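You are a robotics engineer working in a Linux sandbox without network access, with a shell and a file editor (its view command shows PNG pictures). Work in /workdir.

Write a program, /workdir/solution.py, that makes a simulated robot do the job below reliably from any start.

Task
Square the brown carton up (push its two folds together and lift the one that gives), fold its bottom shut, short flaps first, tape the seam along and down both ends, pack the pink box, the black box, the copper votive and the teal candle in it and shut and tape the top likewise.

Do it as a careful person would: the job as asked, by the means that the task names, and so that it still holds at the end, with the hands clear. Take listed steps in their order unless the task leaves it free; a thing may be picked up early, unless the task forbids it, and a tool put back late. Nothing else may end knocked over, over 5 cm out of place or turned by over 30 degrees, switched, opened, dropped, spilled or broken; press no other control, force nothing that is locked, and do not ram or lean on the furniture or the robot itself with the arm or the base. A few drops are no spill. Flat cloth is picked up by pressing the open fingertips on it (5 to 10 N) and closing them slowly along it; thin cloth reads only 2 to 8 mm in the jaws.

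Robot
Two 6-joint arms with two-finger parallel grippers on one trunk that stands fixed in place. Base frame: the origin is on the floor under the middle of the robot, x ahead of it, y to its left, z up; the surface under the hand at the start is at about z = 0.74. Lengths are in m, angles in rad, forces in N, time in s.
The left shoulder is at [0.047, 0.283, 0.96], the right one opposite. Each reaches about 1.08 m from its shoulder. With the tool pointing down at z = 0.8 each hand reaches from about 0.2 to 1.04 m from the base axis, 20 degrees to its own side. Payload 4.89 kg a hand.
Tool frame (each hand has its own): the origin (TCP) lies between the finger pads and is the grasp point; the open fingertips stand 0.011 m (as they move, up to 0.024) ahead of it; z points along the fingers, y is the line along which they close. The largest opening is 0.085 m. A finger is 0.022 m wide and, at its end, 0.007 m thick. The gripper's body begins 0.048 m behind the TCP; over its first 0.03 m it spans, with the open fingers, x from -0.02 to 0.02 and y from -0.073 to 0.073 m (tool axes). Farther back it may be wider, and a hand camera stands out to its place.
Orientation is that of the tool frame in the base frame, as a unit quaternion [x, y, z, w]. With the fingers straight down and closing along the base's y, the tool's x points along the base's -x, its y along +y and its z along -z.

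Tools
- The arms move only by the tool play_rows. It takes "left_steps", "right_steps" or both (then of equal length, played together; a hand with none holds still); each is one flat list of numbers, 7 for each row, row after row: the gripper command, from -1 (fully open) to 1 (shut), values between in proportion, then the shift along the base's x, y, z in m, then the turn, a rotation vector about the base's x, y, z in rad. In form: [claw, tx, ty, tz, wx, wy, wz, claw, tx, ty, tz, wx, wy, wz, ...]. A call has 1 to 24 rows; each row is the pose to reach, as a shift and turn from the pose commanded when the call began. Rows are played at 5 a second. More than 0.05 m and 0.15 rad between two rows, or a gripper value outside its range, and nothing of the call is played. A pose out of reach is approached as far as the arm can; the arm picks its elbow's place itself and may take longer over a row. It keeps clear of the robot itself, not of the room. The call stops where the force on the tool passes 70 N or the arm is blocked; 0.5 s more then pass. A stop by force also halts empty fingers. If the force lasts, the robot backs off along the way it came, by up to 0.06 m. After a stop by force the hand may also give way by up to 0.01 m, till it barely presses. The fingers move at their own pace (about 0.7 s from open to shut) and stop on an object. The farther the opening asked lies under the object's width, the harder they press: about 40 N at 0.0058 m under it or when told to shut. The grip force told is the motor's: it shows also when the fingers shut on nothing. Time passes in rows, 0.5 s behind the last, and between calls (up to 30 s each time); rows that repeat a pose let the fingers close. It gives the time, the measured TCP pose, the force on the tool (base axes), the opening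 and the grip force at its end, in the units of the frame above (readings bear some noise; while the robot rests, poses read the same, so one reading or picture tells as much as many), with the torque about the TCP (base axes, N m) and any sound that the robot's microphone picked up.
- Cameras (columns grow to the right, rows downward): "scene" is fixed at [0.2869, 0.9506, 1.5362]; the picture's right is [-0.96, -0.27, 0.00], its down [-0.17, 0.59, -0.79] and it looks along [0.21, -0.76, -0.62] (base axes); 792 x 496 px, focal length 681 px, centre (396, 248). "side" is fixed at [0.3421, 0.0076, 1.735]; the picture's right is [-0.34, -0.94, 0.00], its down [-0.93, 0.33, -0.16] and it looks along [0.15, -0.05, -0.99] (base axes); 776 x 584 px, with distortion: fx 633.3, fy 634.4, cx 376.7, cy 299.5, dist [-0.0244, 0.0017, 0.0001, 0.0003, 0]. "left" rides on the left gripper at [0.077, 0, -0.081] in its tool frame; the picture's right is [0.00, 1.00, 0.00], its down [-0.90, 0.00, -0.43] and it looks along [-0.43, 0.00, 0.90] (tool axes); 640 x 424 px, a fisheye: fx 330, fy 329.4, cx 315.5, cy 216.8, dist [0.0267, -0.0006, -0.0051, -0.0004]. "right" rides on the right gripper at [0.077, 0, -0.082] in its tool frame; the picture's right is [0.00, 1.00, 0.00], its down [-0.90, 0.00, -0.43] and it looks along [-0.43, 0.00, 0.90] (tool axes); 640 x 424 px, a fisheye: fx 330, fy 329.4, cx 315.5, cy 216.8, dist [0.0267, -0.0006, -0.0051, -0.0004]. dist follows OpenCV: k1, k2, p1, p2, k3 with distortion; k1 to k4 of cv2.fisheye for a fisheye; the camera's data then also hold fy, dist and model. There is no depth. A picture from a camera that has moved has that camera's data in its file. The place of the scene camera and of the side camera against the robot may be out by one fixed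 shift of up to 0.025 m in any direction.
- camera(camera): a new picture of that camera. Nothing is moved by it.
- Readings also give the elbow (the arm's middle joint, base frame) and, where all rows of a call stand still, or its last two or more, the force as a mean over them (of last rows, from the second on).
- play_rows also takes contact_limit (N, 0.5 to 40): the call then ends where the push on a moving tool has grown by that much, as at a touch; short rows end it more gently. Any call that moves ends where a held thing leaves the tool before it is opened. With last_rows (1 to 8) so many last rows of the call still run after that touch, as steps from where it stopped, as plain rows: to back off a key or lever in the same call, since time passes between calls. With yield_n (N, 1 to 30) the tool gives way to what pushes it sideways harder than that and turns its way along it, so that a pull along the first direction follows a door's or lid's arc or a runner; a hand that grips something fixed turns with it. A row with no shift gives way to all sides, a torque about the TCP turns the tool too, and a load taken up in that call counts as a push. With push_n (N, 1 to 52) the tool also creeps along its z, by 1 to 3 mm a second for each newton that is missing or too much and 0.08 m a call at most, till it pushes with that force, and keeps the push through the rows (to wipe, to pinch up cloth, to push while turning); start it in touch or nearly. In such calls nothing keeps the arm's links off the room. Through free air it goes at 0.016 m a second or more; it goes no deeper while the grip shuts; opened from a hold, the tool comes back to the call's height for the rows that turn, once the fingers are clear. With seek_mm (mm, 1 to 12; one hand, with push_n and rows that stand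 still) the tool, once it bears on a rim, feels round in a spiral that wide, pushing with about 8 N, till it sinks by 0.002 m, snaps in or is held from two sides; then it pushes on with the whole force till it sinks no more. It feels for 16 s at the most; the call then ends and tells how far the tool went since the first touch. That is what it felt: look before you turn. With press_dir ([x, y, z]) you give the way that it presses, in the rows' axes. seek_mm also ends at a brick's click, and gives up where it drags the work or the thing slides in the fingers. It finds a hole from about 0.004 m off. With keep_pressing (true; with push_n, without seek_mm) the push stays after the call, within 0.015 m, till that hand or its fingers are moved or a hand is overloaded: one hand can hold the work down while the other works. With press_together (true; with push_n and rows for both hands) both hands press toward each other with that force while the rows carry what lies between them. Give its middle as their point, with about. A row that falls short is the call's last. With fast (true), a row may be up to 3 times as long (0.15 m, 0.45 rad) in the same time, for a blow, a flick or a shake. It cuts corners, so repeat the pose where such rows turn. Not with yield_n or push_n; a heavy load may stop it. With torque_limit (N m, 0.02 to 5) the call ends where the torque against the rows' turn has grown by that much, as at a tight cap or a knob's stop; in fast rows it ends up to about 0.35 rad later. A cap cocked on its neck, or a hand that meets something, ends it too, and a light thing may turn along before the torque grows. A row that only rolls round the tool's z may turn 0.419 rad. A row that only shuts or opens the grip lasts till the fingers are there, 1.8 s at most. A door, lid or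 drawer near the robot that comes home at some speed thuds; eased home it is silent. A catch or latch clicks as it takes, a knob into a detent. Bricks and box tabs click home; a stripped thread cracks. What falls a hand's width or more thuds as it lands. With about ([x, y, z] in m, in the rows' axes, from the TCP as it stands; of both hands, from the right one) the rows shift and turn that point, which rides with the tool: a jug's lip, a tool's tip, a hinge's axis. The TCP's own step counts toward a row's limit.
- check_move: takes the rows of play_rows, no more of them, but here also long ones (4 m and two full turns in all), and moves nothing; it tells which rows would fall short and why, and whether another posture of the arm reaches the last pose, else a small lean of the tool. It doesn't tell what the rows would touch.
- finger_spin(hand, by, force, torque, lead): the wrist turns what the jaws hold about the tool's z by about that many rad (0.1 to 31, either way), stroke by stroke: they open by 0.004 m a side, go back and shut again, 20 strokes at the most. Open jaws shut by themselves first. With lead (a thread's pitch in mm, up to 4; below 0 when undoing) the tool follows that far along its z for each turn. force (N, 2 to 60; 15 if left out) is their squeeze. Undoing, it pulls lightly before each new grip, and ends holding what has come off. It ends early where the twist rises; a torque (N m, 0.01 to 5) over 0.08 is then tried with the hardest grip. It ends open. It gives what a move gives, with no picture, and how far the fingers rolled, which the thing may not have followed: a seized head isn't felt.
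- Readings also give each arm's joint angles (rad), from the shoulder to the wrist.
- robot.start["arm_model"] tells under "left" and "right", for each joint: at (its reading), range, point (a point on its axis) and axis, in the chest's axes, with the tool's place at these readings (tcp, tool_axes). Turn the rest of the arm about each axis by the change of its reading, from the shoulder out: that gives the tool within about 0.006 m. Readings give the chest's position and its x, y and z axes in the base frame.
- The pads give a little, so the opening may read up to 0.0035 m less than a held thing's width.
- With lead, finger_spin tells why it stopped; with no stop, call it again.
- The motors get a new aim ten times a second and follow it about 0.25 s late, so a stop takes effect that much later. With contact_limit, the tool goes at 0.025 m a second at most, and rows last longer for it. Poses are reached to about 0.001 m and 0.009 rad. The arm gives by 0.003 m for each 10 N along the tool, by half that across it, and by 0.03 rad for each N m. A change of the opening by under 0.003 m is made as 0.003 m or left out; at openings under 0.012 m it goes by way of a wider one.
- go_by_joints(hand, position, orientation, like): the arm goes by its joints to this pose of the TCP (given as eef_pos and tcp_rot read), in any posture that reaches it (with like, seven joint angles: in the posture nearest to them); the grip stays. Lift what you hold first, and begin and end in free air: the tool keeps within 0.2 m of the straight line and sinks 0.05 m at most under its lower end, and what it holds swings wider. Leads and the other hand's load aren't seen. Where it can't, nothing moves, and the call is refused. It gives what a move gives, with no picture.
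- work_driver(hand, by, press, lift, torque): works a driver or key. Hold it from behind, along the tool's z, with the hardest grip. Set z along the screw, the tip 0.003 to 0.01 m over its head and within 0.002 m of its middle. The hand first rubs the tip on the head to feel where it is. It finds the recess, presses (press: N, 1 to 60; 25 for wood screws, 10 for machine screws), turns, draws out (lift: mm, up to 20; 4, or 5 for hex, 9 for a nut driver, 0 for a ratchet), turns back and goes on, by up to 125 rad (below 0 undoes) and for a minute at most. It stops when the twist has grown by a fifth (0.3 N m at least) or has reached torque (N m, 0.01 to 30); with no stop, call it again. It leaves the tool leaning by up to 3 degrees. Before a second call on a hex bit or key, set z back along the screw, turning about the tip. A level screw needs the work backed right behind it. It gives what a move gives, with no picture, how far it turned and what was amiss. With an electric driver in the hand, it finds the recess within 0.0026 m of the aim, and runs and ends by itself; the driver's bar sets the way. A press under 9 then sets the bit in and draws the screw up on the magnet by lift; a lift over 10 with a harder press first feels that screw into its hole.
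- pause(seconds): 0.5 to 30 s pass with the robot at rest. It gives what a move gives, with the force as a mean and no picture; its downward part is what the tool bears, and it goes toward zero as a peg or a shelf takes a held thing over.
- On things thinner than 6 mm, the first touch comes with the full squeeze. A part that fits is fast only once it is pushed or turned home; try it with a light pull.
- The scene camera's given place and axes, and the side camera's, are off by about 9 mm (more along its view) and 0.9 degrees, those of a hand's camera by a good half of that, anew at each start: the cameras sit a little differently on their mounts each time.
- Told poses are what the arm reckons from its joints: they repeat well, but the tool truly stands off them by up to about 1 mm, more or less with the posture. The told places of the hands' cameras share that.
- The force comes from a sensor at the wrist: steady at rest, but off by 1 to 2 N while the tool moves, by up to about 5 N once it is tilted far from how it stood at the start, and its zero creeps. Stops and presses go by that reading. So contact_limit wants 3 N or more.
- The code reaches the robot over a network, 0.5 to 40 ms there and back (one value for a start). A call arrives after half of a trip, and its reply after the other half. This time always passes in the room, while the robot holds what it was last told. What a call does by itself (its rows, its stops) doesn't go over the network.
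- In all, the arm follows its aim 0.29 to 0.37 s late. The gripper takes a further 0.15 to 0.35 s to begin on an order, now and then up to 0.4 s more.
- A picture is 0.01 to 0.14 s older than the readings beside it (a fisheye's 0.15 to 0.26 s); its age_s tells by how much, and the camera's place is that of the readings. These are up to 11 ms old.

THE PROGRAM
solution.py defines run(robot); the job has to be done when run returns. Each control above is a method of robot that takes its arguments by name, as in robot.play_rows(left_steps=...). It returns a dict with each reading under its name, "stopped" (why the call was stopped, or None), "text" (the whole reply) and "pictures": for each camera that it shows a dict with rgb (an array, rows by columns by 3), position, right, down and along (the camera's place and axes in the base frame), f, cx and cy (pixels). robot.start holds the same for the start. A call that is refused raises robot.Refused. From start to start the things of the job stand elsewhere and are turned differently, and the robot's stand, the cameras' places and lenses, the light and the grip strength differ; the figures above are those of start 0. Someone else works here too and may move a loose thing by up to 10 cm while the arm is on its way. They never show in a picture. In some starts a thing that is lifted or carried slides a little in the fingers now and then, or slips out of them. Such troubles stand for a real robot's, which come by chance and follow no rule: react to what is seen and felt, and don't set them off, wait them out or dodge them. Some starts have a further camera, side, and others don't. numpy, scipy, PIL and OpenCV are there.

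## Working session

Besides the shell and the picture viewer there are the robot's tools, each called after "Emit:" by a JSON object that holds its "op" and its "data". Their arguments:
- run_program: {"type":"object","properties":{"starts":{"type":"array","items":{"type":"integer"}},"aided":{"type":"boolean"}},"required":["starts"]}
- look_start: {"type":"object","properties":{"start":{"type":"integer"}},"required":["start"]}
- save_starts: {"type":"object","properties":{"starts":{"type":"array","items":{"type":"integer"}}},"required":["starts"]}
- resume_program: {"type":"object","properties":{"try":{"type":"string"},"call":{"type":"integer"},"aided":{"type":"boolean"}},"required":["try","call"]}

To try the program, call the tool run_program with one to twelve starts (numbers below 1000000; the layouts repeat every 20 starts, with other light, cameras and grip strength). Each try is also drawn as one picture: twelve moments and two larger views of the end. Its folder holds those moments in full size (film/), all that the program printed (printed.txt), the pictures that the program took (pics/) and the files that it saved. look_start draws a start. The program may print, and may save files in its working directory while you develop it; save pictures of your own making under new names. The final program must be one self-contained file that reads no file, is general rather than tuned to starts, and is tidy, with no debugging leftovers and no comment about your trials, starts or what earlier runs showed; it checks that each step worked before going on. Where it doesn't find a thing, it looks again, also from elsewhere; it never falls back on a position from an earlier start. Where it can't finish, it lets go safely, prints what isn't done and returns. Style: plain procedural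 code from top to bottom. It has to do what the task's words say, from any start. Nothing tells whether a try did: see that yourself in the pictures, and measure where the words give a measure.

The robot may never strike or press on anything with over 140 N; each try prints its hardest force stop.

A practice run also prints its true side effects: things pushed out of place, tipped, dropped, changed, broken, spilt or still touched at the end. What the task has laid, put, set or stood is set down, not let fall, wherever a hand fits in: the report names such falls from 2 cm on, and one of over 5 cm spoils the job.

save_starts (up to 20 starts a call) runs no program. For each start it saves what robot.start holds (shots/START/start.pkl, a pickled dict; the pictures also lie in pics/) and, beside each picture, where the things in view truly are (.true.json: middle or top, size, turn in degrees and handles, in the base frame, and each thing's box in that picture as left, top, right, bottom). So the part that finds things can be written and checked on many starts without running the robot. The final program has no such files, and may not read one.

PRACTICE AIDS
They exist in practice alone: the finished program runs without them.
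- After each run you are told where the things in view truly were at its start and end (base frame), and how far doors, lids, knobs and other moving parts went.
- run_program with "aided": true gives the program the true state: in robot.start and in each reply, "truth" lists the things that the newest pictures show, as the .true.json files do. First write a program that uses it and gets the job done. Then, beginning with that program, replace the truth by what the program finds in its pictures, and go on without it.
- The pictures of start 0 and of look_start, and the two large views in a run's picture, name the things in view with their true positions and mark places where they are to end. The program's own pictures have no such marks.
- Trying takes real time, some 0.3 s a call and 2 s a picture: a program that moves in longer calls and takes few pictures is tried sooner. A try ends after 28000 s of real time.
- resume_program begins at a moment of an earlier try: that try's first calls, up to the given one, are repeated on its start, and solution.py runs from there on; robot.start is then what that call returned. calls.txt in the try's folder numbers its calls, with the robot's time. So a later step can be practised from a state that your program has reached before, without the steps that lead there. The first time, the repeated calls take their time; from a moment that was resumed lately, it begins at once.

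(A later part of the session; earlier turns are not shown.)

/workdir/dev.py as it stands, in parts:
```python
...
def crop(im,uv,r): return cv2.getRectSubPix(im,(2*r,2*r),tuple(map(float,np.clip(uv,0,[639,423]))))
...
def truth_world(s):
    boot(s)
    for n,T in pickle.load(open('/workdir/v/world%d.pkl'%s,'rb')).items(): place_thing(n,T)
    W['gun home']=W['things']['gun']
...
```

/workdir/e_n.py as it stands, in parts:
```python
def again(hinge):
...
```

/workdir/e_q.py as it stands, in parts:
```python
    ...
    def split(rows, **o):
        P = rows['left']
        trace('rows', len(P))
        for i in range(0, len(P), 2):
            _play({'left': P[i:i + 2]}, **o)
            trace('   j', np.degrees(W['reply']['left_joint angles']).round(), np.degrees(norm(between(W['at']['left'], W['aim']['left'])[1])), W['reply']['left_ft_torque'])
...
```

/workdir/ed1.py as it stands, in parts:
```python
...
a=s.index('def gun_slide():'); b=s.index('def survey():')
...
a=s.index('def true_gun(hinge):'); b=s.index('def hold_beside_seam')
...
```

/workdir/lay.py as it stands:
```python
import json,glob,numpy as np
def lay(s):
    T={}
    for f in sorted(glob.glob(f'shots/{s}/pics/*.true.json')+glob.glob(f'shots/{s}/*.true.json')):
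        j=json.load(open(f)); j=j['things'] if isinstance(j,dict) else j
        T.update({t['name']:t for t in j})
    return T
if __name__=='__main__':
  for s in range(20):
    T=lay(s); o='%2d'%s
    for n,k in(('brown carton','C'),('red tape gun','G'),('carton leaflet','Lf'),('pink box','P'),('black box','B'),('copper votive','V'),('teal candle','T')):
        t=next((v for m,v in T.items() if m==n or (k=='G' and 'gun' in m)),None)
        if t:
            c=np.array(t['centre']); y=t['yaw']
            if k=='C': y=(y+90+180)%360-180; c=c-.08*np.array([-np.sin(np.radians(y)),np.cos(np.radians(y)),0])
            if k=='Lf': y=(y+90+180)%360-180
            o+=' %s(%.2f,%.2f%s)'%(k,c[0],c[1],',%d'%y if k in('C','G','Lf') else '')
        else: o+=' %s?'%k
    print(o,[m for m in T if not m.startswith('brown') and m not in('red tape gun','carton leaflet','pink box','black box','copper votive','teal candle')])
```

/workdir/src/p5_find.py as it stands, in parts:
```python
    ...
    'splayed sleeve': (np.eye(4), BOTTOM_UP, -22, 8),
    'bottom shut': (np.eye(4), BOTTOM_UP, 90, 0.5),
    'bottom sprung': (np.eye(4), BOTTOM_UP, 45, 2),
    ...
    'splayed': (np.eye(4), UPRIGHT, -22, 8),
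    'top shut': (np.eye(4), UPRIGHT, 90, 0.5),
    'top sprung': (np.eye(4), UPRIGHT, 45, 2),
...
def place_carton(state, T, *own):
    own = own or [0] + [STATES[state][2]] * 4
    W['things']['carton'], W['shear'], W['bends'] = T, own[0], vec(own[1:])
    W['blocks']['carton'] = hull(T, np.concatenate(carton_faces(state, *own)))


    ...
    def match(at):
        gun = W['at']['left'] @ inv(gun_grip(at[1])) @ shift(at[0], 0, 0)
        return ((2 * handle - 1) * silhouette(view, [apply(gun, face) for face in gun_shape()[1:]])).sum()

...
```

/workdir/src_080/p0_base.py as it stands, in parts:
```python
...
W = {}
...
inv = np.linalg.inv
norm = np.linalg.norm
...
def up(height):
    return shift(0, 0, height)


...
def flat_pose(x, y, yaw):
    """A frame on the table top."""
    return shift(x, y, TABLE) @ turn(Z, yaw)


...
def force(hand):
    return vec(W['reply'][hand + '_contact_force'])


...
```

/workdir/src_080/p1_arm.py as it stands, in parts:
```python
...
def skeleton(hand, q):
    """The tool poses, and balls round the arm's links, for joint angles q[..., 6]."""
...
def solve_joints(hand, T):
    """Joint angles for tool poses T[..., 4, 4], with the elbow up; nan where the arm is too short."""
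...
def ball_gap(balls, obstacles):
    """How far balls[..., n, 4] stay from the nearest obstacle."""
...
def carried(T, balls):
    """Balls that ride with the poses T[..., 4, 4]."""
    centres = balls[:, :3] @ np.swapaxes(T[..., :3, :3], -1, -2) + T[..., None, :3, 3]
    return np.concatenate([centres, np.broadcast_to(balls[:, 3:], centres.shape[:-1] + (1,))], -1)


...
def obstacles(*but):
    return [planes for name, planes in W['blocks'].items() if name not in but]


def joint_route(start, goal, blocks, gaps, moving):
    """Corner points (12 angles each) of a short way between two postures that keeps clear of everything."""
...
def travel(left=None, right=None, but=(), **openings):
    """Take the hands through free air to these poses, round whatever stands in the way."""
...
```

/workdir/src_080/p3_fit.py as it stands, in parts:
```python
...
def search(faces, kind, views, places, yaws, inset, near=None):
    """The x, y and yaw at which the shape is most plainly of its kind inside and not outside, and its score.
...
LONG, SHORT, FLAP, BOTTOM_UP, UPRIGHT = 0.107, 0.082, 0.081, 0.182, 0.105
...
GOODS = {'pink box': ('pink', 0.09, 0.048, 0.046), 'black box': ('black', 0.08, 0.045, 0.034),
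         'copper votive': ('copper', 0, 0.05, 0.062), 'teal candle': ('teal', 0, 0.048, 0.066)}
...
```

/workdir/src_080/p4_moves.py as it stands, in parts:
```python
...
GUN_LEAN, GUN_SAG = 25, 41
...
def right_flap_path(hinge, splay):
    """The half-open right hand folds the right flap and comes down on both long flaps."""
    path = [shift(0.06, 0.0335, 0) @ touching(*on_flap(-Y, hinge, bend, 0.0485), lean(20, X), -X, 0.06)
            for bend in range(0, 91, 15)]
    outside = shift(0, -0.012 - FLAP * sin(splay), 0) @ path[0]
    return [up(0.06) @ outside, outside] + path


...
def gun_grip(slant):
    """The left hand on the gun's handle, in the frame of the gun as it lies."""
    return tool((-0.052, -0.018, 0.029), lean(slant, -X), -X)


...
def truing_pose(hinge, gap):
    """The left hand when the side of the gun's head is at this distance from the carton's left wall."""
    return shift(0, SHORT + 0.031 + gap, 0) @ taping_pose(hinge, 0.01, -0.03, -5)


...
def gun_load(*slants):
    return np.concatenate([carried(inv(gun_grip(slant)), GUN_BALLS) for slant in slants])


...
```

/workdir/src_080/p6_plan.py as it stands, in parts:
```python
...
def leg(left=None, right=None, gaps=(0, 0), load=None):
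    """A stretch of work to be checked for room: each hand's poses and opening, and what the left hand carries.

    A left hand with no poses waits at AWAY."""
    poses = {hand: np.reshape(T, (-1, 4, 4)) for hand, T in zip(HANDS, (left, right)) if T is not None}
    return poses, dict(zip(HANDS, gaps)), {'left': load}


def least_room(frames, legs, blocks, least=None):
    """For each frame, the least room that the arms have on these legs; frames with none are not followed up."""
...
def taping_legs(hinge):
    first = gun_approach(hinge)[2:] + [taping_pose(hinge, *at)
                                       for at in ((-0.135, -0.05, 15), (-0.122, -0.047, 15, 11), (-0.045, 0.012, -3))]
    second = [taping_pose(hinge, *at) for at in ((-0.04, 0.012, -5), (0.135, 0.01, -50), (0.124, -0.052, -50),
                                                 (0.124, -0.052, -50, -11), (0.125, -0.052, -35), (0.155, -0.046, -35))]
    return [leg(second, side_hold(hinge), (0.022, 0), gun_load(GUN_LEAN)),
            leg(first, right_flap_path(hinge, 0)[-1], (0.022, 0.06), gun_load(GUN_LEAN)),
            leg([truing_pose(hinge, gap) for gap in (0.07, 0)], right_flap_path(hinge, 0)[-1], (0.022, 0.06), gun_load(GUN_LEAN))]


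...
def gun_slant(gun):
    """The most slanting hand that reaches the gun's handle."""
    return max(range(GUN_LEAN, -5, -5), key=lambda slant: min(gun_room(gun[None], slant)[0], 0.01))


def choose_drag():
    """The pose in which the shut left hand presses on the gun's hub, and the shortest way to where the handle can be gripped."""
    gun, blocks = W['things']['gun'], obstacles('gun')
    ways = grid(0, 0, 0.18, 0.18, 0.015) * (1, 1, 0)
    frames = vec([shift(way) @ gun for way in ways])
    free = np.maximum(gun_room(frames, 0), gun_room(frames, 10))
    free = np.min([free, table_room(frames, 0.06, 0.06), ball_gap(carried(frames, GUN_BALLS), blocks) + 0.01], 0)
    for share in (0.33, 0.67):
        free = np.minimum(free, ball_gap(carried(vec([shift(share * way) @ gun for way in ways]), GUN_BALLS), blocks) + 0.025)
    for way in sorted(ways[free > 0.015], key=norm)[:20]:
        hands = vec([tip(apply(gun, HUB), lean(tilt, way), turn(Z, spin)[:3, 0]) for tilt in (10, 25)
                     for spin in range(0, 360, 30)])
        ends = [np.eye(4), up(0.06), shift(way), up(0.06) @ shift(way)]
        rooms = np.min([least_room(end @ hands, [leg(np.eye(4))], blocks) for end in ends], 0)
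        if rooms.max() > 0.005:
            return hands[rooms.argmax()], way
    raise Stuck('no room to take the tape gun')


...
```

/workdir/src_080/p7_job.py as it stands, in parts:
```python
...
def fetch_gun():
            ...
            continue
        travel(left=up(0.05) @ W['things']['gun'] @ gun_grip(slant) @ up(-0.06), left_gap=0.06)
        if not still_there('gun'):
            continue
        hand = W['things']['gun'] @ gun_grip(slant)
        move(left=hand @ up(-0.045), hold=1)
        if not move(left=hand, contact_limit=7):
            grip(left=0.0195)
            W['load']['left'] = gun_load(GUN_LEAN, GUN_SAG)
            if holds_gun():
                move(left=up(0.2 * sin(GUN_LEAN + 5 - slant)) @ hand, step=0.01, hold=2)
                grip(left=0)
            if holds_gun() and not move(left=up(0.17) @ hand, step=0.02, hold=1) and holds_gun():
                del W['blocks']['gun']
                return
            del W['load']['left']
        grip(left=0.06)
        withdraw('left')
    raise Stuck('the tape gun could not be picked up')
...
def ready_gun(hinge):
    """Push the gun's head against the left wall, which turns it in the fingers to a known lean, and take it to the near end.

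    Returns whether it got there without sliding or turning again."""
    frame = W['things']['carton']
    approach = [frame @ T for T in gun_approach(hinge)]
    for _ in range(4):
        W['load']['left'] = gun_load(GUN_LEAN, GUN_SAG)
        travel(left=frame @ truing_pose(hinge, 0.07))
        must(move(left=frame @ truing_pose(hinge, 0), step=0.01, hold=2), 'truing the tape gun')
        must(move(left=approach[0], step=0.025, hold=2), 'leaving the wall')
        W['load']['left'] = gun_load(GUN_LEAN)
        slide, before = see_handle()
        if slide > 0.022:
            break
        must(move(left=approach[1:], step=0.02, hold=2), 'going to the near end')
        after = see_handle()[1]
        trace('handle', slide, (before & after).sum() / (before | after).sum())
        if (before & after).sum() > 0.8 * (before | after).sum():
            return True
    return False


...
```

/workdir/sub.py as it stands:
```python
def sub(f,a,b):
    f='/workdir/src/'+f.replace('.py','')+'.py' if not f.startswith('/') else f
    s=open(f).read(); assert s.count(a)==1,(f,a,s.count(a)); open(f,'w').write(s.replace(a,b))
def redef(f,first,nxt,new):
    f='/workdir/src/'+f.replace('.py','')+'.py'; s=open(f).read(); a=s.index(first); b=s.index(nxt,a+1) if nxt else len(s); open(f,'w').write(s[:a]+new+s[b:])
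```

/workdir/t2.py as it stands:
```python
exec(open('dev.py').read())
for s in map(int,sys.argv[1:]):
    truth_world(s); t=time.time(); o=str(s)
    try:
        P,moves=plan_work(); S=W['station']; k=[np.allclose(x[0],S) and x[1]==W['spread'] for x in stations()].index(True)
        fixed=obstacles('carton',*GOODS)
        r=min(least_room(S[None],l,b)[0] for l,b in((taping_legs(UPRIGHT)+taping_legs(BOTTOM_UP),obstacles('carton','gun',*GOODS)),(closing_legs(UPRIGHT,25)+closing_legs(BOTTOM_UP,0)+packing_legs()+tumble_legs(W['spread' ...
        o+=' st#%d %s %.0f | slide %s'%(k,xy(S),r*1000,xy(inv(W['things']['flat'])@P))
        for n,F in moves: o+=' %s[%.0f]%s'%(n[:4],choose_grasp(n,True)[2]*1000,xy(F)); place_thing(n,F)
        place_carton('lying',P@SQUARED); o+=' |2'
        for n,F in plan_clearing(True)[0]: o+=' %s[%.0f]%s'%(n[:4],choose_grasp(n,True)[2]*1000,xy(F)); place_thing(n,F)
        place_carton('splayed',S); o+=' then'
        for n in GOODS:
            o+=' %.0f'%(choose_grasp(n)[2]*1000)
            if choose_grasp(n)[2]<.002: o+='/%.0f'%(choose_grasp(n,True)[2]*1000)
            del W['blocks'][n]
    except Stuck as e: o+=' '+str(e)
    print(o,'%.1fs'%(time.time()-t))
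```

```bash
cd /workdir && cut -c1-175 runs/083_start809/log.txt | grep -v "side TRUE" | uniq | head -60; python3 - <<'E'
import glob
from PIL import Image
fs=sorted(glob.glob('/workdir/runs/083_start809/pics/*.png')); fs=fs[:2]+fs[-8:-6]+fs[-2:]
im=Image.new('RGB',(1800,900))
for i,f in enumerate(fs): im.paste(Image.open(f).convert('RGB').crop((130,30,730,480)),(i//2*600,i%2*450))
im.save('/workdir/v/a.png'); print(fs)
E
```

```text
 390.4 frame (0.560 0.057 0.754 | 26.5) [-0.088 -0.011  0.996] [5.5 3.1 8.5] [-5.3 -5.4 12.5]
 390.4 gun off [  8. -15. -36.] twist -22.2 lean -14.6 [0.85, -2.44, 1.46]
 390.4   pic 0 scene TRUE [0.465, 0.091, 0.871] -144.0 90 bbf=90 btf=-1 bw=88 fbf=90 lbf=90 ltf=0 lw=91 rbf=90 rw=91
 390.4 {'name': 'brown carton inside', 'top': [0.513, 0.025, 0.916], 'size': [0.198, 0.148], 'yaw': -144.0}
 390.4 gun off [  8. -15. -36.] twist -22.2 lean -14.6 [0.85, -2.44, 1.46]
 391.9    . l[452, 197, 1095] F[4.6, 4.2, 8.5] o33g39 r[582, 72, 945] F[-4.2, -6.0, 12.7] o62g3 
 391.9 gun off [  9. -17. -34.] twist -21.0 lean -16.4 [1.07, -2.2, 1.39]
 391.9   pic 2 scene TRUE [0.465, 0.09, 0.871] -144.0 90 bbf=90 btf=-1 bw=88 fbf=90 lbf=90 ltf=0 lw=91 rbf=90 rw=91
 391.9 0.05 None
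 391.9 gun off [  9. -17. -34.] twist -21.0 lean -16.4 [1.07, -2.2, 1.39]
 393.2    . l[456, 188, 1095] F[2.8, 4.1, 10.2] o34g39 r[582, 72, 945] F[-3.8, -5.6, 12.1] o62g3 
 393.2 gun off [ 10. -17. -34.] twist -19.8 lean -17.1 [1.1, -2.25, 1.48]
 393.2   pic 4 scene TRUE [0.465, 0.09, 0.871] -144.0 90 bbf=90 btf=-1 bw=88 fbf=90 lbf=90 ltf=0 lw=91 rbf=90 rw=91
 393.2 0.04 None
 393.2 gun off [ 10. -17. -34.] twist -19.8 lean -17.1 [1.1, -2.25, 1.48]
 394.5    . l[459, 181, 1097] F[-5.6, 9.7, 15.7] o34g39 r[584, 70, 945] F[2.2, -11.0, 12.7] o60 
 394.5 gun off [ 10. -19. -32.] twist -18.5 lean -17.9 [1.35, -1.58, 1.5]
 394.5   pic 6 scene TRUE [0.467, 0.089, 0.871] -144.0 90 bbf=90 btf=0 bw=88 fbf=90 lbf=90 ltf=0 lw=91 rbf=90 rw=91
 394.5 0.03 None
 394.5 gun off [ 10. -19. -32.] twist -18.5 lean -17.9 [1.35, -1.58, 1.5]
 395.9    . l[463, 170, 1098] F[-9.2, 9.2, 20.5] o35g39 r[585, 70, 945] F[5.5, -12.1, 12.3] o60 
 395.9 gun off [ 10. -20. -27.] twist -14.9 lean -19.6 [1.21, -1.29, 1.24]
 395.9   pic 8 scene TRUE [0.467, 0.088, 0.871] -144.0 90 bbf=90 btf=0 bw=88 fbf=90 lbf=90 ltf=0 lw=91 rbf=90 rw=91
 395.9 0.02 None
 395.9 gun off [ 10. -20. -27.] twist -14.9 lean -19.6 [1.21, -1.29, 1.24]
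 397.2    . l[467, 160, 1100] F[-7.8, 4.9, 21.2] o34g40 r[584, 72, 945] F[5.1, -7.1, 11.7] o61 
 397.2 gun off [ 12. -21. -21.] twist -9.7 lean -20.8 [1.16, -1.51, 1.02]
 397.2   pic 10 scene TRUE [0.467, 0.089, 0.871] -144.0 90 bbf=90 btf=0 bw=88 fbf=89 lbf=89 ltf=0 lw=91 rbf=89 rw=91
 397.2 0.01 None
 397.2 gun off [ 12. -21. -21.] twist -9.7 lean -20.8 [1.16, -1.51, 1.02]
 398.5    . l[472, 149, 1100] F[-7.3, 2.1, 21.3] o34g40 r[584, 72, 945] F[4.8, -5.0, 10.9] o61g3 
 398.5 gun off [ 11. -22. -17.] twist -5.7 lean -21.6 [0.98, -1.36, 0.71]
 398.5   pic 12 scene TRUE [0.467, 0.089, 0.871] -144.0 90 bbf=90 btf=0 bw=88 fbf=89 lbf=89 ltf=0 lw=91 rbf=89 rw=91
 398.5 0 None
 398.5 gun off [ 11. -22. -17.] twist -5.7 lean -21.6 [0.98, -1.36, 0.71]
['/workdir/runs/083_start809/pics/188_scene.png', '/workdir/runs/083_start809/pics/189_side.png', '/workdir/runs/083_start809/pics/197_scene.png', '/workdir/runs/083_start809/pics/198_side.png', '/workdir/runs/083_start809/pics/206_scene.png', '/workdir/runs/083_start809/pics/207_side.png']
```

View /workdir/v/a.png

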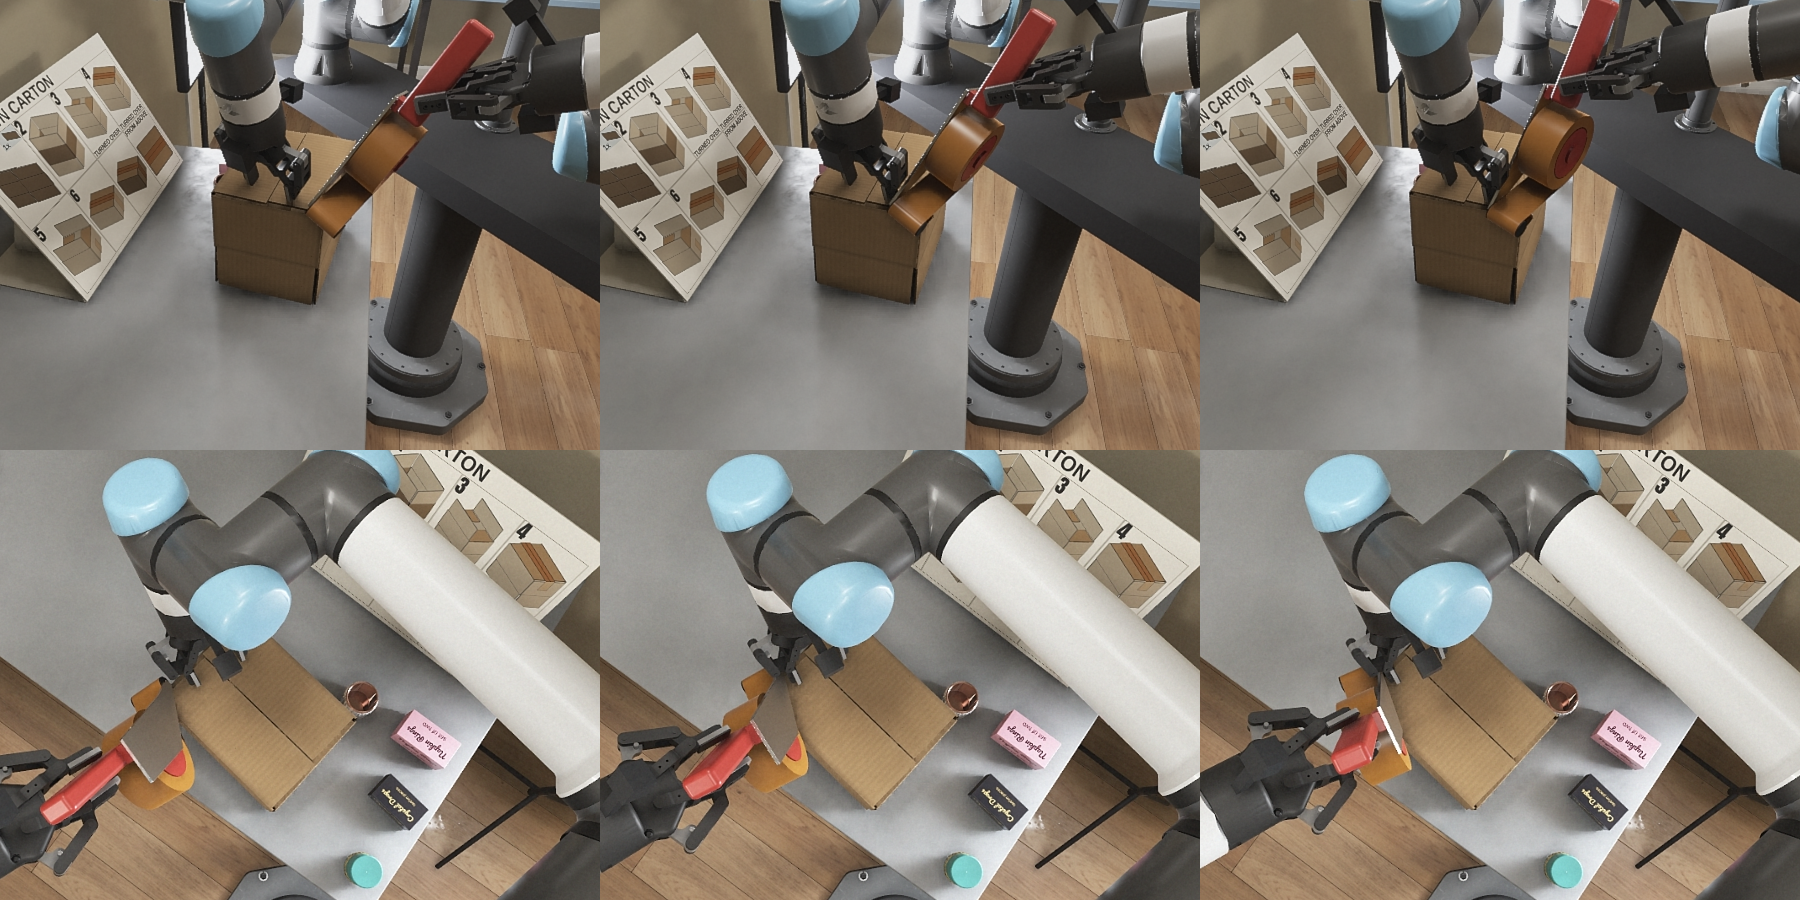

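```bash
cd /workdir && tail -5 runs/082_start809/log.txt | cut -c1-150; cat > st.py <<'E'
import re,glob,numpy as np
rows=[]
for d in sorted(glob.glob('runs/07[0-9]_*')+glob.glob('runs/06[6-9]_*')):
    try: L=open(d+'/log.txt').read().split('\n')
    except: continue
    M=[]
    for l in L:
        m=re.search(r'l\[([^]]*)\] F\[([^]]*)\] o(\d+)(?:g(\d+))? r\[([^]]*)\] F\[([^]]*)\]',l)
        if m: M.append(('m',*[np.array(eval(m[i])) for i in (1,2,5,6)],int(m[3]),int(m[4] or 0),l))
        elif ' handle ' in l: M.append(('h',l))
        elif 'gun off' in l: M.append(('g',l))
        elif 'gun slant' in l: M.append(('s',l))
    for i,x in enumerate(M):
        if x[0]=='h':
            j=max(k for k in range(i) if M[k][0]=='s')
            ms=[y for y in M[j:i] if y[0]=='m']; gs=[y[1] for y in M[j:i] if y[0]=='g']
            if any(y[0]=='h' for y in M[j:i]): continue
            # last: near end; before: leaving wall; truing; standoff
            while ms and np.linalg.norm(ms[-1][1]-ms[-2][1])<5: ms.pop(-2)
            near,left,tru,off=ms[-1],ms[-2],ms[-3],ms[-4]
            base=[y for y in ms if np.linalg.norm(y[1]-off[1])>60 and y[0]=='m' and ms.index(y) if False] if False else None
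            k=len(ms)-4
            while k>0 and np.linalg.norm(ms[k][1]-off[1])<150: k-=1
            b=ms[k]
            rows.append((d[5:],b[6],np.linalg.norm(off[4]-b[4]),np.linalg.norm(tru[4]-b[4]),np.linalg.norm(near[4]-b[4]),(near[4]-b[4])[2],np.linalg.norm(tru[2]-off[2]),np.linalg.norm(left[2]-off[2]),off[5],tru[5],x[1].split()[2:]))
A=np.array([r[2:10] for r in rows],float)
print(len(rows)); np.set_printoptions(precision=1,suppress=True)
print('right d: standoff, truing, near, near z | left: truing, leave | openings')
for p in (0,5,50,90,97,100): print(p,np.percentile(A,p,axis=0))
for r in rows:
    if r[4]>2.2 or r[2]>2: print(r[0],r[1],np.array(r[2:10]),r[10])
E
python3 st.py
```

```text
 472.7    . l[763, 154, 1129] F[-3.2, -3.2, -2.7] o22g40 r[511, -44, 936] F[0.6, -0.2, 1.5] o0 
 472.7 gun off [ 19.  -1. -17.] twist -6.7 lean -1.0 [0.51, -0.37, 0.37]
 472.7   pic 43 scene TRUE [0.752, 0.201, 0.871] -166.0 90 bbf=87 bw=90 fbf=87 lbf=89 lw=90 rbf=89 rtf=0 rw=90
 472.7 gun off [ 19.  -1. -17.] twist -6.7 lean -1.0 [0.51, -0.37, 0.37]
 472.7   pic 44 side TRUE [0.752, 0.201, 0.871] -166.0 90 bbf=87 bw=90 fbf=87 lbf=89 lw=90 rbf=89 rtf=0 rw=90
97
right d: standoff, truing, near, near z | left: truing, leave | openings
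0 [ 0.1  0.1  0.  -1.5  0.6  0.2 22.  22. ]
5 [ 0.2  0.2  0.3 -0.5  0.8  0.2 22.  22. ]
50 [ 0.5  0.6  0.6 -0.1  1.7  0.7 22.  22. ]
90 [ 0.9  1.7  1.1  0.3  2.7  1.3 22.  22. ]
97 [ 1.4  2.4  1.6  0.8  3.1  1.5 22.  22. ]
100 [ 5.4  5.1  5.3  5.2  3.7  1.9 22.  22. ]
074_start600 29 [ 5.4  5.1  5.3  5.2  2.1  0.6 22.  22. ] ['0.012', '0.672']
078_start620 34 [ 0.7  2.7  2.2  1.5  1.3  0.5 22.  22. ] ['0.0', '0.968']
```

```bash
cd /workdir && python3 - <<'E'
from sub import *
sub('p6_plan','''def choose_drag():''','''def choose_standoff(frame, hinge):
    """The left hand's pose from which it trues the gun: as far off the wall as may be, since the gun's head may have sagged."""
    def free(T):
        return least_room(np.eye(4)[None], [leg(T, W['aim']['right'], (0.022, 0.06), gun_load(GUN_LEAN))], obstacles('carton'))[0]

    return max((frame @ truing_pose(hinge, gap) for gap in (0.13, 0.11, 0.09, 0.07)), key=lambda T: min(free(T), 0.004))


def choose_drag():''')
sub('p7_job','''    Returns whether it got there without sliding or turning again."""
    frame = W['things']['carton']
''','''    Returns whether it got there without sliding or turning again, and without moving the carton under the right hand."""
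    frame, holding = W['things']['carton'], force('right')
''')
sub('p7_job','''        W['load']['left'] = gun_load(GUN_LEAN, GUN_SAG)
        travel(left=frame @ truing_pose(hinge, 0.07))
''','''        W['load']['left'] = gun_load(GUN_LEAN, GUN_SAG, GUN_SAG + 10)
        travel(left=choose_standoff(frame, hinge))
        if norm(force('right') - holding) > 4:
            break
''')
sub('p7_job','''        if slide > 0.022:
            break
''','''        if slide > 0.022 or norm(force('right') - holding) > 4:
            break
''')
E
cat > t_so.py <<'E'
exec(open('dev.py').read())
import re
for l in open('v/o1.txt').readlines()+open('v/o2.txt').readlines():
    m=re.match(r'(\d+) st#\d+ \((\S+) (\S+) (\S+)\)',l); s=int(m[1]); truth_world(s); F=flat_pose(*map(float,m.groups()[1:])); o=[]
    home=W['things']['gun']; del W['blocks']['gun']
    for n in GOODS: del W['blocks'][n]
    for h in (BOTTOM_UP,UPRIGHT):
        place_carton('bottom shut' if h==BOTTOM_UP else 'top shut',F)
        W['aim']['right']=F@right_flap_path(h,0)[-1]; T=choose_standoff(F,h)
        gap=(inv(F)@T)[1,3]-truing_pose(h,0)[1,3]
        st=up(.17)@home@gun_grip(gun_slant(home)); W['load']={'left':gun_load(GUN_LEAN,GUN_SAG,GUN_SAG+10)}
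        a=np.r_[solve_joints('left',st),solve_joints('right',W['aim']['right'])]; b=np.r_[solve_joints('left',T),a[6:]]
        try:
            C=joint_route(a,b,obstacles(),{'left':.022,'right':.06},np.repeat([True,False],6))
            q=np.concatenate([np.linspace(x,y,40) for x,y in zip(C,C[1:])]); P=skeleton('left',q[:,:6])[0]
            o.append('gap %.2f clear47 %.0f'%(gap,1000*ball_gap(carried(P,gun_load(47)),[W['blocks']['carton']]).min()))
        except Stuck as e: o.append('gap %.2f %s'%(gap,e))
    print(s,o)
E
python3 t_so.py
```

```text
0 ['gap 0.13 clear47 58', 'gap 0.13 clear47 58']
1 ['gap 0.13 clear47 58', 'gap 0.13 clear47 58']
2 ['gap 0.13 clear47 58', 'gap 0.13 clear47 58']
3 ['gap 0.13 clear47 58', 'gap 0.13 clear47 58']
4 ['gap 0.13 clear47 58', 'gap 0.13 clear47 58']
5 ['gap 0.13 clear47 58', 'gap 0.13 clear47 58']
6 ['gap 0.13 clear47 58', 'gap 0.13 clear47 58']
7 ['gap 0.13 clear47 58', 'gap 0.13 clear47 58']
8 ['gap 0.13 clear47 58', 'gap 0.13 clear47 58']
9 ['gap 0.13 clear47 58', 'gap 0.13 clear47 58']
10 ['gap 0.13 clear47 58', 'gap 0.13 clear47 58']
11 ['gap 0.13 clear47 58', 'gap 0.13 clear47 58']
12 ['gap 0.13 clear47 58', 'gap 0.13 clear47 58']
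13 ['gap 0.13 clear47 58', 'gap 0.13 clear47 58']
14 ['gap 0.13 clear47 58', 'gap 0.13 clear47 58']
15 ['gap 0.13 clear47 58', 'gap 0.13 clear47 58']
16 ['gap 0.13 clear47 58', 'gap 0.13 clear47 58']
17 ['gap 0.13 clear47 58', 'gap 0.13 clear47 58']
18 ['gap 0.13 clear47 58', 'gap 0.13 clear47 58']
19 ['gap 0.13 clear47 58', 'gap 0.13 clear47 58']
```

```bash
cd /workdir && python3 - <<'E'
from sub import *
redef('p6_plan','def choose_standoff','def choose_drag','')
sub('p7_job','travel(left=choose_standoff(frame, hinge))','travel(left=frame @ truing_pose(hinge, 0.11))')
sub('p6_plan','for gap in (0.07, 0)]','for gap in (0.11, 0)]')
E
python3 fmt.py; cp v/o1.txt v/p1.txt; cp v/o2.txt v/p2.txt; ./par t2.py | cut -c1-60 > v/new.txt; cat v/p1.txt v/p2.txt | cut -c1-60 | diff - v/new.txt; cat ev; ./mk 9
```

```text
8c8
< 7 st#0 (0.500 0.060 16) 23 | slide (0.000 0.000 0) teal[23](
---
> 7 st#0 (0.510 0.070 16) 21 | slide (0.000 0.000 0) teal[23](
#!/bin/bash
# ev RUN: unusual events per start
for d in runs/$1*; do python3 - $d <<'P'
import sys,re
d=sys.argv[1]; o=[]; step=0; cnt={}
for l in open(d+'/log.txt'):
    m=re.match(r' *([\d.]+) (.*)',l)
    if not m: continue
    t,r=m.groups(); t=t.split('.')[0]
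    if r.startswith('====='): step=int(r.split()[1]); continue
    if r.startswith('near, top'): cnt[step]=cnt.get(step,0)+1
    if 'tape heard' in r and 'False' in r: o.append('%s s%d %s'%(t,step,r))
    if re.match('drag|centre|Traceback',r): o.append('%s s%d %s'%(t,step,r[:30]))
    if r.startswith('slide') and float(r.split()[1])>.03: o.append('%s %s'%(t,r))
    if r.startswith('set down') and not (-0.006<float(r.split()[-1])<0.003): o.append('%s s%d set down %s'%(t,step,r.split()[-1]))
    for k,n in (('held thing left','LEFT'),('out of reach','REACH'),('thud','THUD'),('blocked','BLOCK'),('70 N','FORCE'),('passed','FORCE')):
        if k in r and r.startswith('   .') and not (step==1 and n=='LEFT' and ' o50 ' in r+' '): o.append('%s s%d %s'%(t,step,n))
print(d.split('start')[1],cnt,'; '.join(o)[:400])
P
done
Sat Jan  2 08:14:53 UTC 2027
```

Emit:
{"op": "run_program", "data": {"starts": [812,813,814,815,816,817,818,819,823,829,834,839], "aided": true}}

```text
start 812: the program ran to its end; ended at 828 s after 351 calls; force stops 0; side effects: none; picture: runs/084_start812/film.png
truly, at the start (base frame, m): brown carton middle [0.471, 0.255, 0.742], turned -66.0 degrees; pink box middle [0.632, -0.01, 0.763], turned 23.0 degrees; brown carton inside top [0.431, 0.237, 0.823], turned -66.0 degrees; black box middle [0.755, 0.015, 0.757], turned 38.0 degrees; copper votive middle [0.46, -0.088, 0.771], turned 180.0 degrees; teal candle middle [0.609, -0.108, 0.773], turned -73.0 degrees; brown carton left top flap middle [0.541, 0.313, 0.748], turned to 0.0 degrees (shut 90.0, open 0.0); brown carton left wall middle [0.461, 0.278, 0.748], turned to 2.0 degrees (shut 90.0, open 0.0); brown carton front top flap middle [0.555, 0.291, 0.742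], turned to 0.0 degrees (shut 90.0, open 0.0); brown carton right bottom flap middle [0.466, 0.05, 0.745], turned to -0.0 degrees (shut 90.0, open 0.0); brown carton left bottom flap middle [0.381, 0.242, 0.748], turned to 0.0 degrees (shut 90.0, open 0.0); brown carton back bottom flap middle [0.452, 0.071, 0.751], turned to 0.0 degrees (shut 90.0, open 0.0); brown carton front bottom flap middle [0.388, 0.218, 0.742], turned to 0.0 degrees (shut 90.0, open 0.0); brown carton back wall middle [0.536, 0.108, 0.751], turned to 178.0 degrees (shut 90.0, open 0.0); red tape gun middle [0.61, 0.554, 0.769], turned 8.0 degrees; brown carton back top flap middle [0.62, 0.145, 0.751], turned to 0.0 degrees (shut 90.0, open 0.0)
truly, at the end (base frame, m): brown carton middle [0.518, 0.162, 0.792], turned 14.0 degrees; pink box middle [0.57, 0.12, 0.77], turned 104.0 degrees; brown carton inside top [0.538, 0.082, 0.748], turned 14.0 degrees; black box middle [0.515, 0.044, 0.764], turned 104.0 degrees; copper votive middle [0.591, 0.042, 0.778], turned 75.0 degrees; teal candle middle [0.494, 0.121, 0.78], turned 66.0 degrees; brown carton front top flap middle [0.528, 0.122, 0.843], turned to 90.2 degrees (shut 90.0, open 0.0); brown carton back top flap middle [0.554, 0.044, 0.843], turned to 90.2 degrees (shut 90.0, open 0.0); brown carton left top flap middle [0.476, 0.068, 0.839], turned to 89.9 degrees (shut 90.0, open 0.0); brown carton right top flap middle [0.605, 0.097, 0.839], turned to 89.9 degrees (shut 90.0, open 0.0); brown carton back wall middle [0.564, 0.004, 0.792], turned to 92.3 degrees (shut 90.0, open 0.0); brown carton left wall middle [0.437, 0.057, 0.792], turned to 87.7 degrees (shut 90.0, open 0.0); brown carton right wall middle [0.645, 0.109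, 0.792], turned to 87.7 degrees (shut 90.0, open 0.0); brown carton front bottom flap middle [0.528, 0.122, 0.742], turned to 90.0 degrees (shut 90.0, open 0.0); brown carton left bottom flap middle [0.476, 0.068, 0.745], turned to 89.7 degrees (shut 90.0, open 0.0); brown carton back bottom flap middle [0.554, 0.044, 0.742], turned to 90.0 degrees (shut 90.0, open 0.0)
truly, parts that move: brown carton left top flap turns from 90 (shut) to 0 (open) degrees: 0 at the start, -47.7 to 90.2 on the way, 89.9 at the end; brown carton left wall turns from 90 (shut) to 0 (open) degrees: 2 at the start, 2 to 135 on the way, 87.7 at the end; brown carton front top flap turns from 90 (shut) to 0 (open) degrees: 0 at the start, -42.9 to 90.3 on the way, 90.2 at the end; brown carton right bottom flap turns from 90 (shut) to 0 (open) degrees: -0 at the start, -0.1 to 91.8 on the way, 89.7 at the end; brown carton left bottom flap turns from 90 (shut) to 0 (open) degrees: 0 at the start, -1.1 to 91.4 on the way, 89.7 at the end; brown carton back bottom flap turns from 90 (shut) to 0 (open) degrees: 0 at the start, 0 to 90.3 on the way, 90 at the end; brown carton front bottom flap turns from 90 (shut) to 0 (open) degrees: 0 at the start, 0 to 90.3 on the way, 90 at the end; brown carton back wall turns from 90 (shut) to 0 (open) degrees: 178 at the start, 45 to 178 on the way, 92.3 at the end
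done 9 t=827

start 813: the program ran to its end; ended at 805 s after 372 calls; force stops 0; side effects: none; picture: runs/084_start813/film.png
truly, at the start (base frame, m): brown carton middle [0.435, 0.21, 0.742], turned -98.0 degrees; pink box middle [0.363, -0.145, 0.763], turned 100.0 degrees; brown carton inside top [0.39, 0.216, 0.823], turned -98.0 degrees; black box middle [0.456, -0.171, 0.757], turned 153.0 degrees; copper votive middle [0.282, -0.101, 0.771], turned 170.0 degrees; teal candle middle [0.646, -0.049, 0.773], turned 29.0 degrees; red tape gun middle [0.516, 0.424, 0.769], turned -1.0 degrees; brown carton left top flap middle [0.525, 0.222, 0.748], turned to 0.0 degrees (shut 90.0, open 0.0); carton leaflet middle [0.812, 0.153, 0.873], turned -95.0 degrees; brown carton back top flap middle [0.502, 0.038, 0.751], turned to 0.0 degrees (shut 90.0, open 0.0); brown carton front top flap middle [0.525, 0.196, 0.742], turned to 0.0 degrees (shut 90.0, open 0.0); brown carton left wall middle [0.438, 0.234, 0.748], turned to 2.0 degrees (shut 90.0, open 0.0); brown carton back wall middle [0.412, 0.051, 0.751], turned to 178.0 degrees (shut 90.0, open 0.0); video lamp switch middle [0.7, -0.452, 1.033], slid to 0.008 (shut 0.0, open 0.008); brown carton left bottom flap middle [0.352, 0.247, 0.748], turned to 0.0 degrees (shut 90.0, open 0.0); brown carton back bottom flap middle [0.321, 0.064, 0.751], turned to 0.0 degrees (shut 90.0, open 0.0)
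truly, at the end (base frame, m): brown carton middle [0.444, 0.142, 0.792], turned 18.0 degrees; pink box middle [0.498, 0.103, 0.77], turned 108.0 degrees; brown carton inside top [0.469, 0.064, 0.748], turned 18.0 degrees; black box middle [0.448, 0.026, 0.764], turned 108.0 degrees; copper votive middle [0.523, 0.033, 0.778], turned 69.0 degrees; teal candle middle [0.423, 0.098, 0.78], turned 63.0 degrees; brown carton front top flap middle [0.456, 0.103, 0.843], turned to 90.2 degrees (shut 90.0, open 0.0); brown carton left top flap middle [0.409, 0.046, 0.839], turned to 89.9 degrees (shut 90.0, open 0.0); brown carton back top flap middle [0.488, 0.027, 0.843], turned to 90.2 degrees (shut 90.0, open 0.0); brown carton right top flap middle [0.535, 0.084, 0.839], turned to 89.9 degrees (shut 90.0, open 0.0); brown carton left wall middle [0.37, 0.032, 0.792], turned to 87.6 degrees (shut 90.0, open 0.0); brown carton back wall middle [0.5, -0.012, 0.792], turned to 92.4 degrees (shut 90.0, open 0.0); brown carton right wall middle [0.574, 0.098, 0.792], turned to 87.6 degrees (shut 90.0, open 0.0); brown carton left bottom flap middle [0.409, 0.046, 0.745], turned to 89.7 degrees (shut 90.0, open 0.0); brown carton front bottom flap middle [0.456, 0.103, 0.742], turned to 90.0 degrees (shut 90.0, open 0.0); brown carton back bottom flap middle [0.488, 0.027, 0.742], turned to 90.0 degrees (shut 90.0, open 0.0)
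truly, parts that move: brown carton left top flap turns from 90 (shut) to 0 (open) degrees: 0 at the start, -47.1 to 90.2 on the way, 89.9 at the end; brown carton back top flap turns from 90 (shut) to 0 (open) degrees: 0 at the start, -45.6 to 90.3 on the way, 90.2 at the end; brown carton front top flap turns from 90 (shut) to 0 (open) degrees: 0 at the start, -45.1 to 90.3 on the way, 90.2 at the end; brown carton left wall turns from 90 (shut) to 0 (open) degrees: 2 at the start, 2 to 135 on the way, 87.6 at the end; brown carton back wall turns from 90 (shut) to 0 (open) degrees: 178 at the start, 45 to 178 on the way, 92.4 at the end; video lamp switch slides from 0 (shut) to 8 (open) mm: 8 at the start, 8 to 8 on the way, 8 at the end; brown carton left bottom flap turns from 90 (shut) to 0 (open) degrees: 0 at the start, -0.9 to 92.9 on the way, 89.7 at the end; brown carton back bottom flap turns from 90 (shut) to 0 (open) degrees: 0 at the start, 0 to 90.3 on the way, 90 at the end
done 9 t=805

start 814: the program ran to its end; ended at 749 s after 324 calls; force stops 0; side effects: none; picture: runs/084_start814/film.png
truly, at the start (base frame, m): brown carton middle [0.675, 0.117, 0.742], turned -135.0 degrees; pink box middle [0.568, -0.214, 0.763], turned -57.0 degrees; brown carton inside top [0.644, 0.148, 0.823], turned -135.0 degrees; black box middle [0.488, -0.14, 0.757], turned 107.0 degrees; copper votive middle [0.32, -0.065, 0.771], turned 135.0 degrees; teal candle middle [0.359, 0.041, 0.773], turned 142.0 degrees; carton leaflet middle [0.858, -0.18, 0.873], turned -135.0 degrees; brown carton left bottom flap middle [0.631, 0.196, 0.748], turned to 0.0 degrees (shut 90.0, open 0.0); brown carton front bottom flap middle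 [0.611, 0.181, 0.742], turned to 0.0 degrees (shut 90.0, open 0.0); brown carton right top flap middle [0.606, -0.076, 0.745], turned to -0.0 degrees (shut 90.0, open 0.0); brown carton back top flap middle [0.627, -0.061, 0.751], turned to 0.0 degrees (shut 90.0, open 0.0); video lamp switch middle [0.387, -0.532, 1.033], slid to 0.008 (shut 0.0, open 0.008); brown carton back bottom flap middle [0.498, 0.068, 0.751], turned to 0.0 degrees (shut 90.0, open 0.0); brown carton left wall middle [0.693, 0.134, 0.748], turned to 2.0 degrees (shut 90.0, open 0.0); brown carton right bottom flap middle [0.483, 0.048, 0.745], turned to -0.0 degrees (shut 90.0, open 0.0); brown carton right wall middle [0.544, -0.014, 0.745], turned to 2.0 degrees (shut 90.0, open 0.0)
truly, at the end (base frame, m): brown carton middle [0.535, 0.148, 0.792], turned 17.0 degrees; pink box middle [0.588, 0.109, 0.77], turned 107.0 degrees; brown carton inside top [0.558, 0.07, 0.748], turned 17.0 degrees; black box middle [0.536, 0.03, 0.764], turned -73.0 degrees; copper votive middle [0.611, 0.035, 0.778], turned 30.0 degrees; teal candle middle [0.51, 0.104, 0.78], turned -156.0 degrees; brown carton front top flap middle [0.546, 0.109, 0.843], turned to 90.2 degrees (shut 90.0, open 0.0); brown carton left top flap middle [0.497, 0.053, 0.839], turned to 89.9 degrees (shut 90.0, open 0.0); brown carton back top flap middle [0.576, 0.032, 0.843], turned to 90.2 degrees (shut 90.0, open 0.0); brown carton right top flap middle [0.625, 0.089, 0.839], turned to 89.9 degrees (shut 90.0, open 0.0); brown carton left wall middle [0.459, 0.04, 0.792], turned to 87.6 degrees (shut 90.0, open 0.0); brown carton back wall middle [0.588, -0.006, 0.792], turned to 92.4 degrees (shut 90.0, open 0.0); brown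 carton right wall middle [0.664, 0.102, 0.792], turned to 87.6 degrees (shut 90.0, open 0.0); brown carton left bottom flap middle [0.497, 0.053, 0.745], turned to 89.7 degrees (shut 90.0, open 0.0); brown carton front bottom flap middle [0.546, 0.109, 0.742], turned to 90.0 degrees (shut 90.0, open 0.0); brown carton back bottom flap middle [0.576, 0.032, 0.742], turned to 90.0 degrees (shut 90.0, open 0.0)
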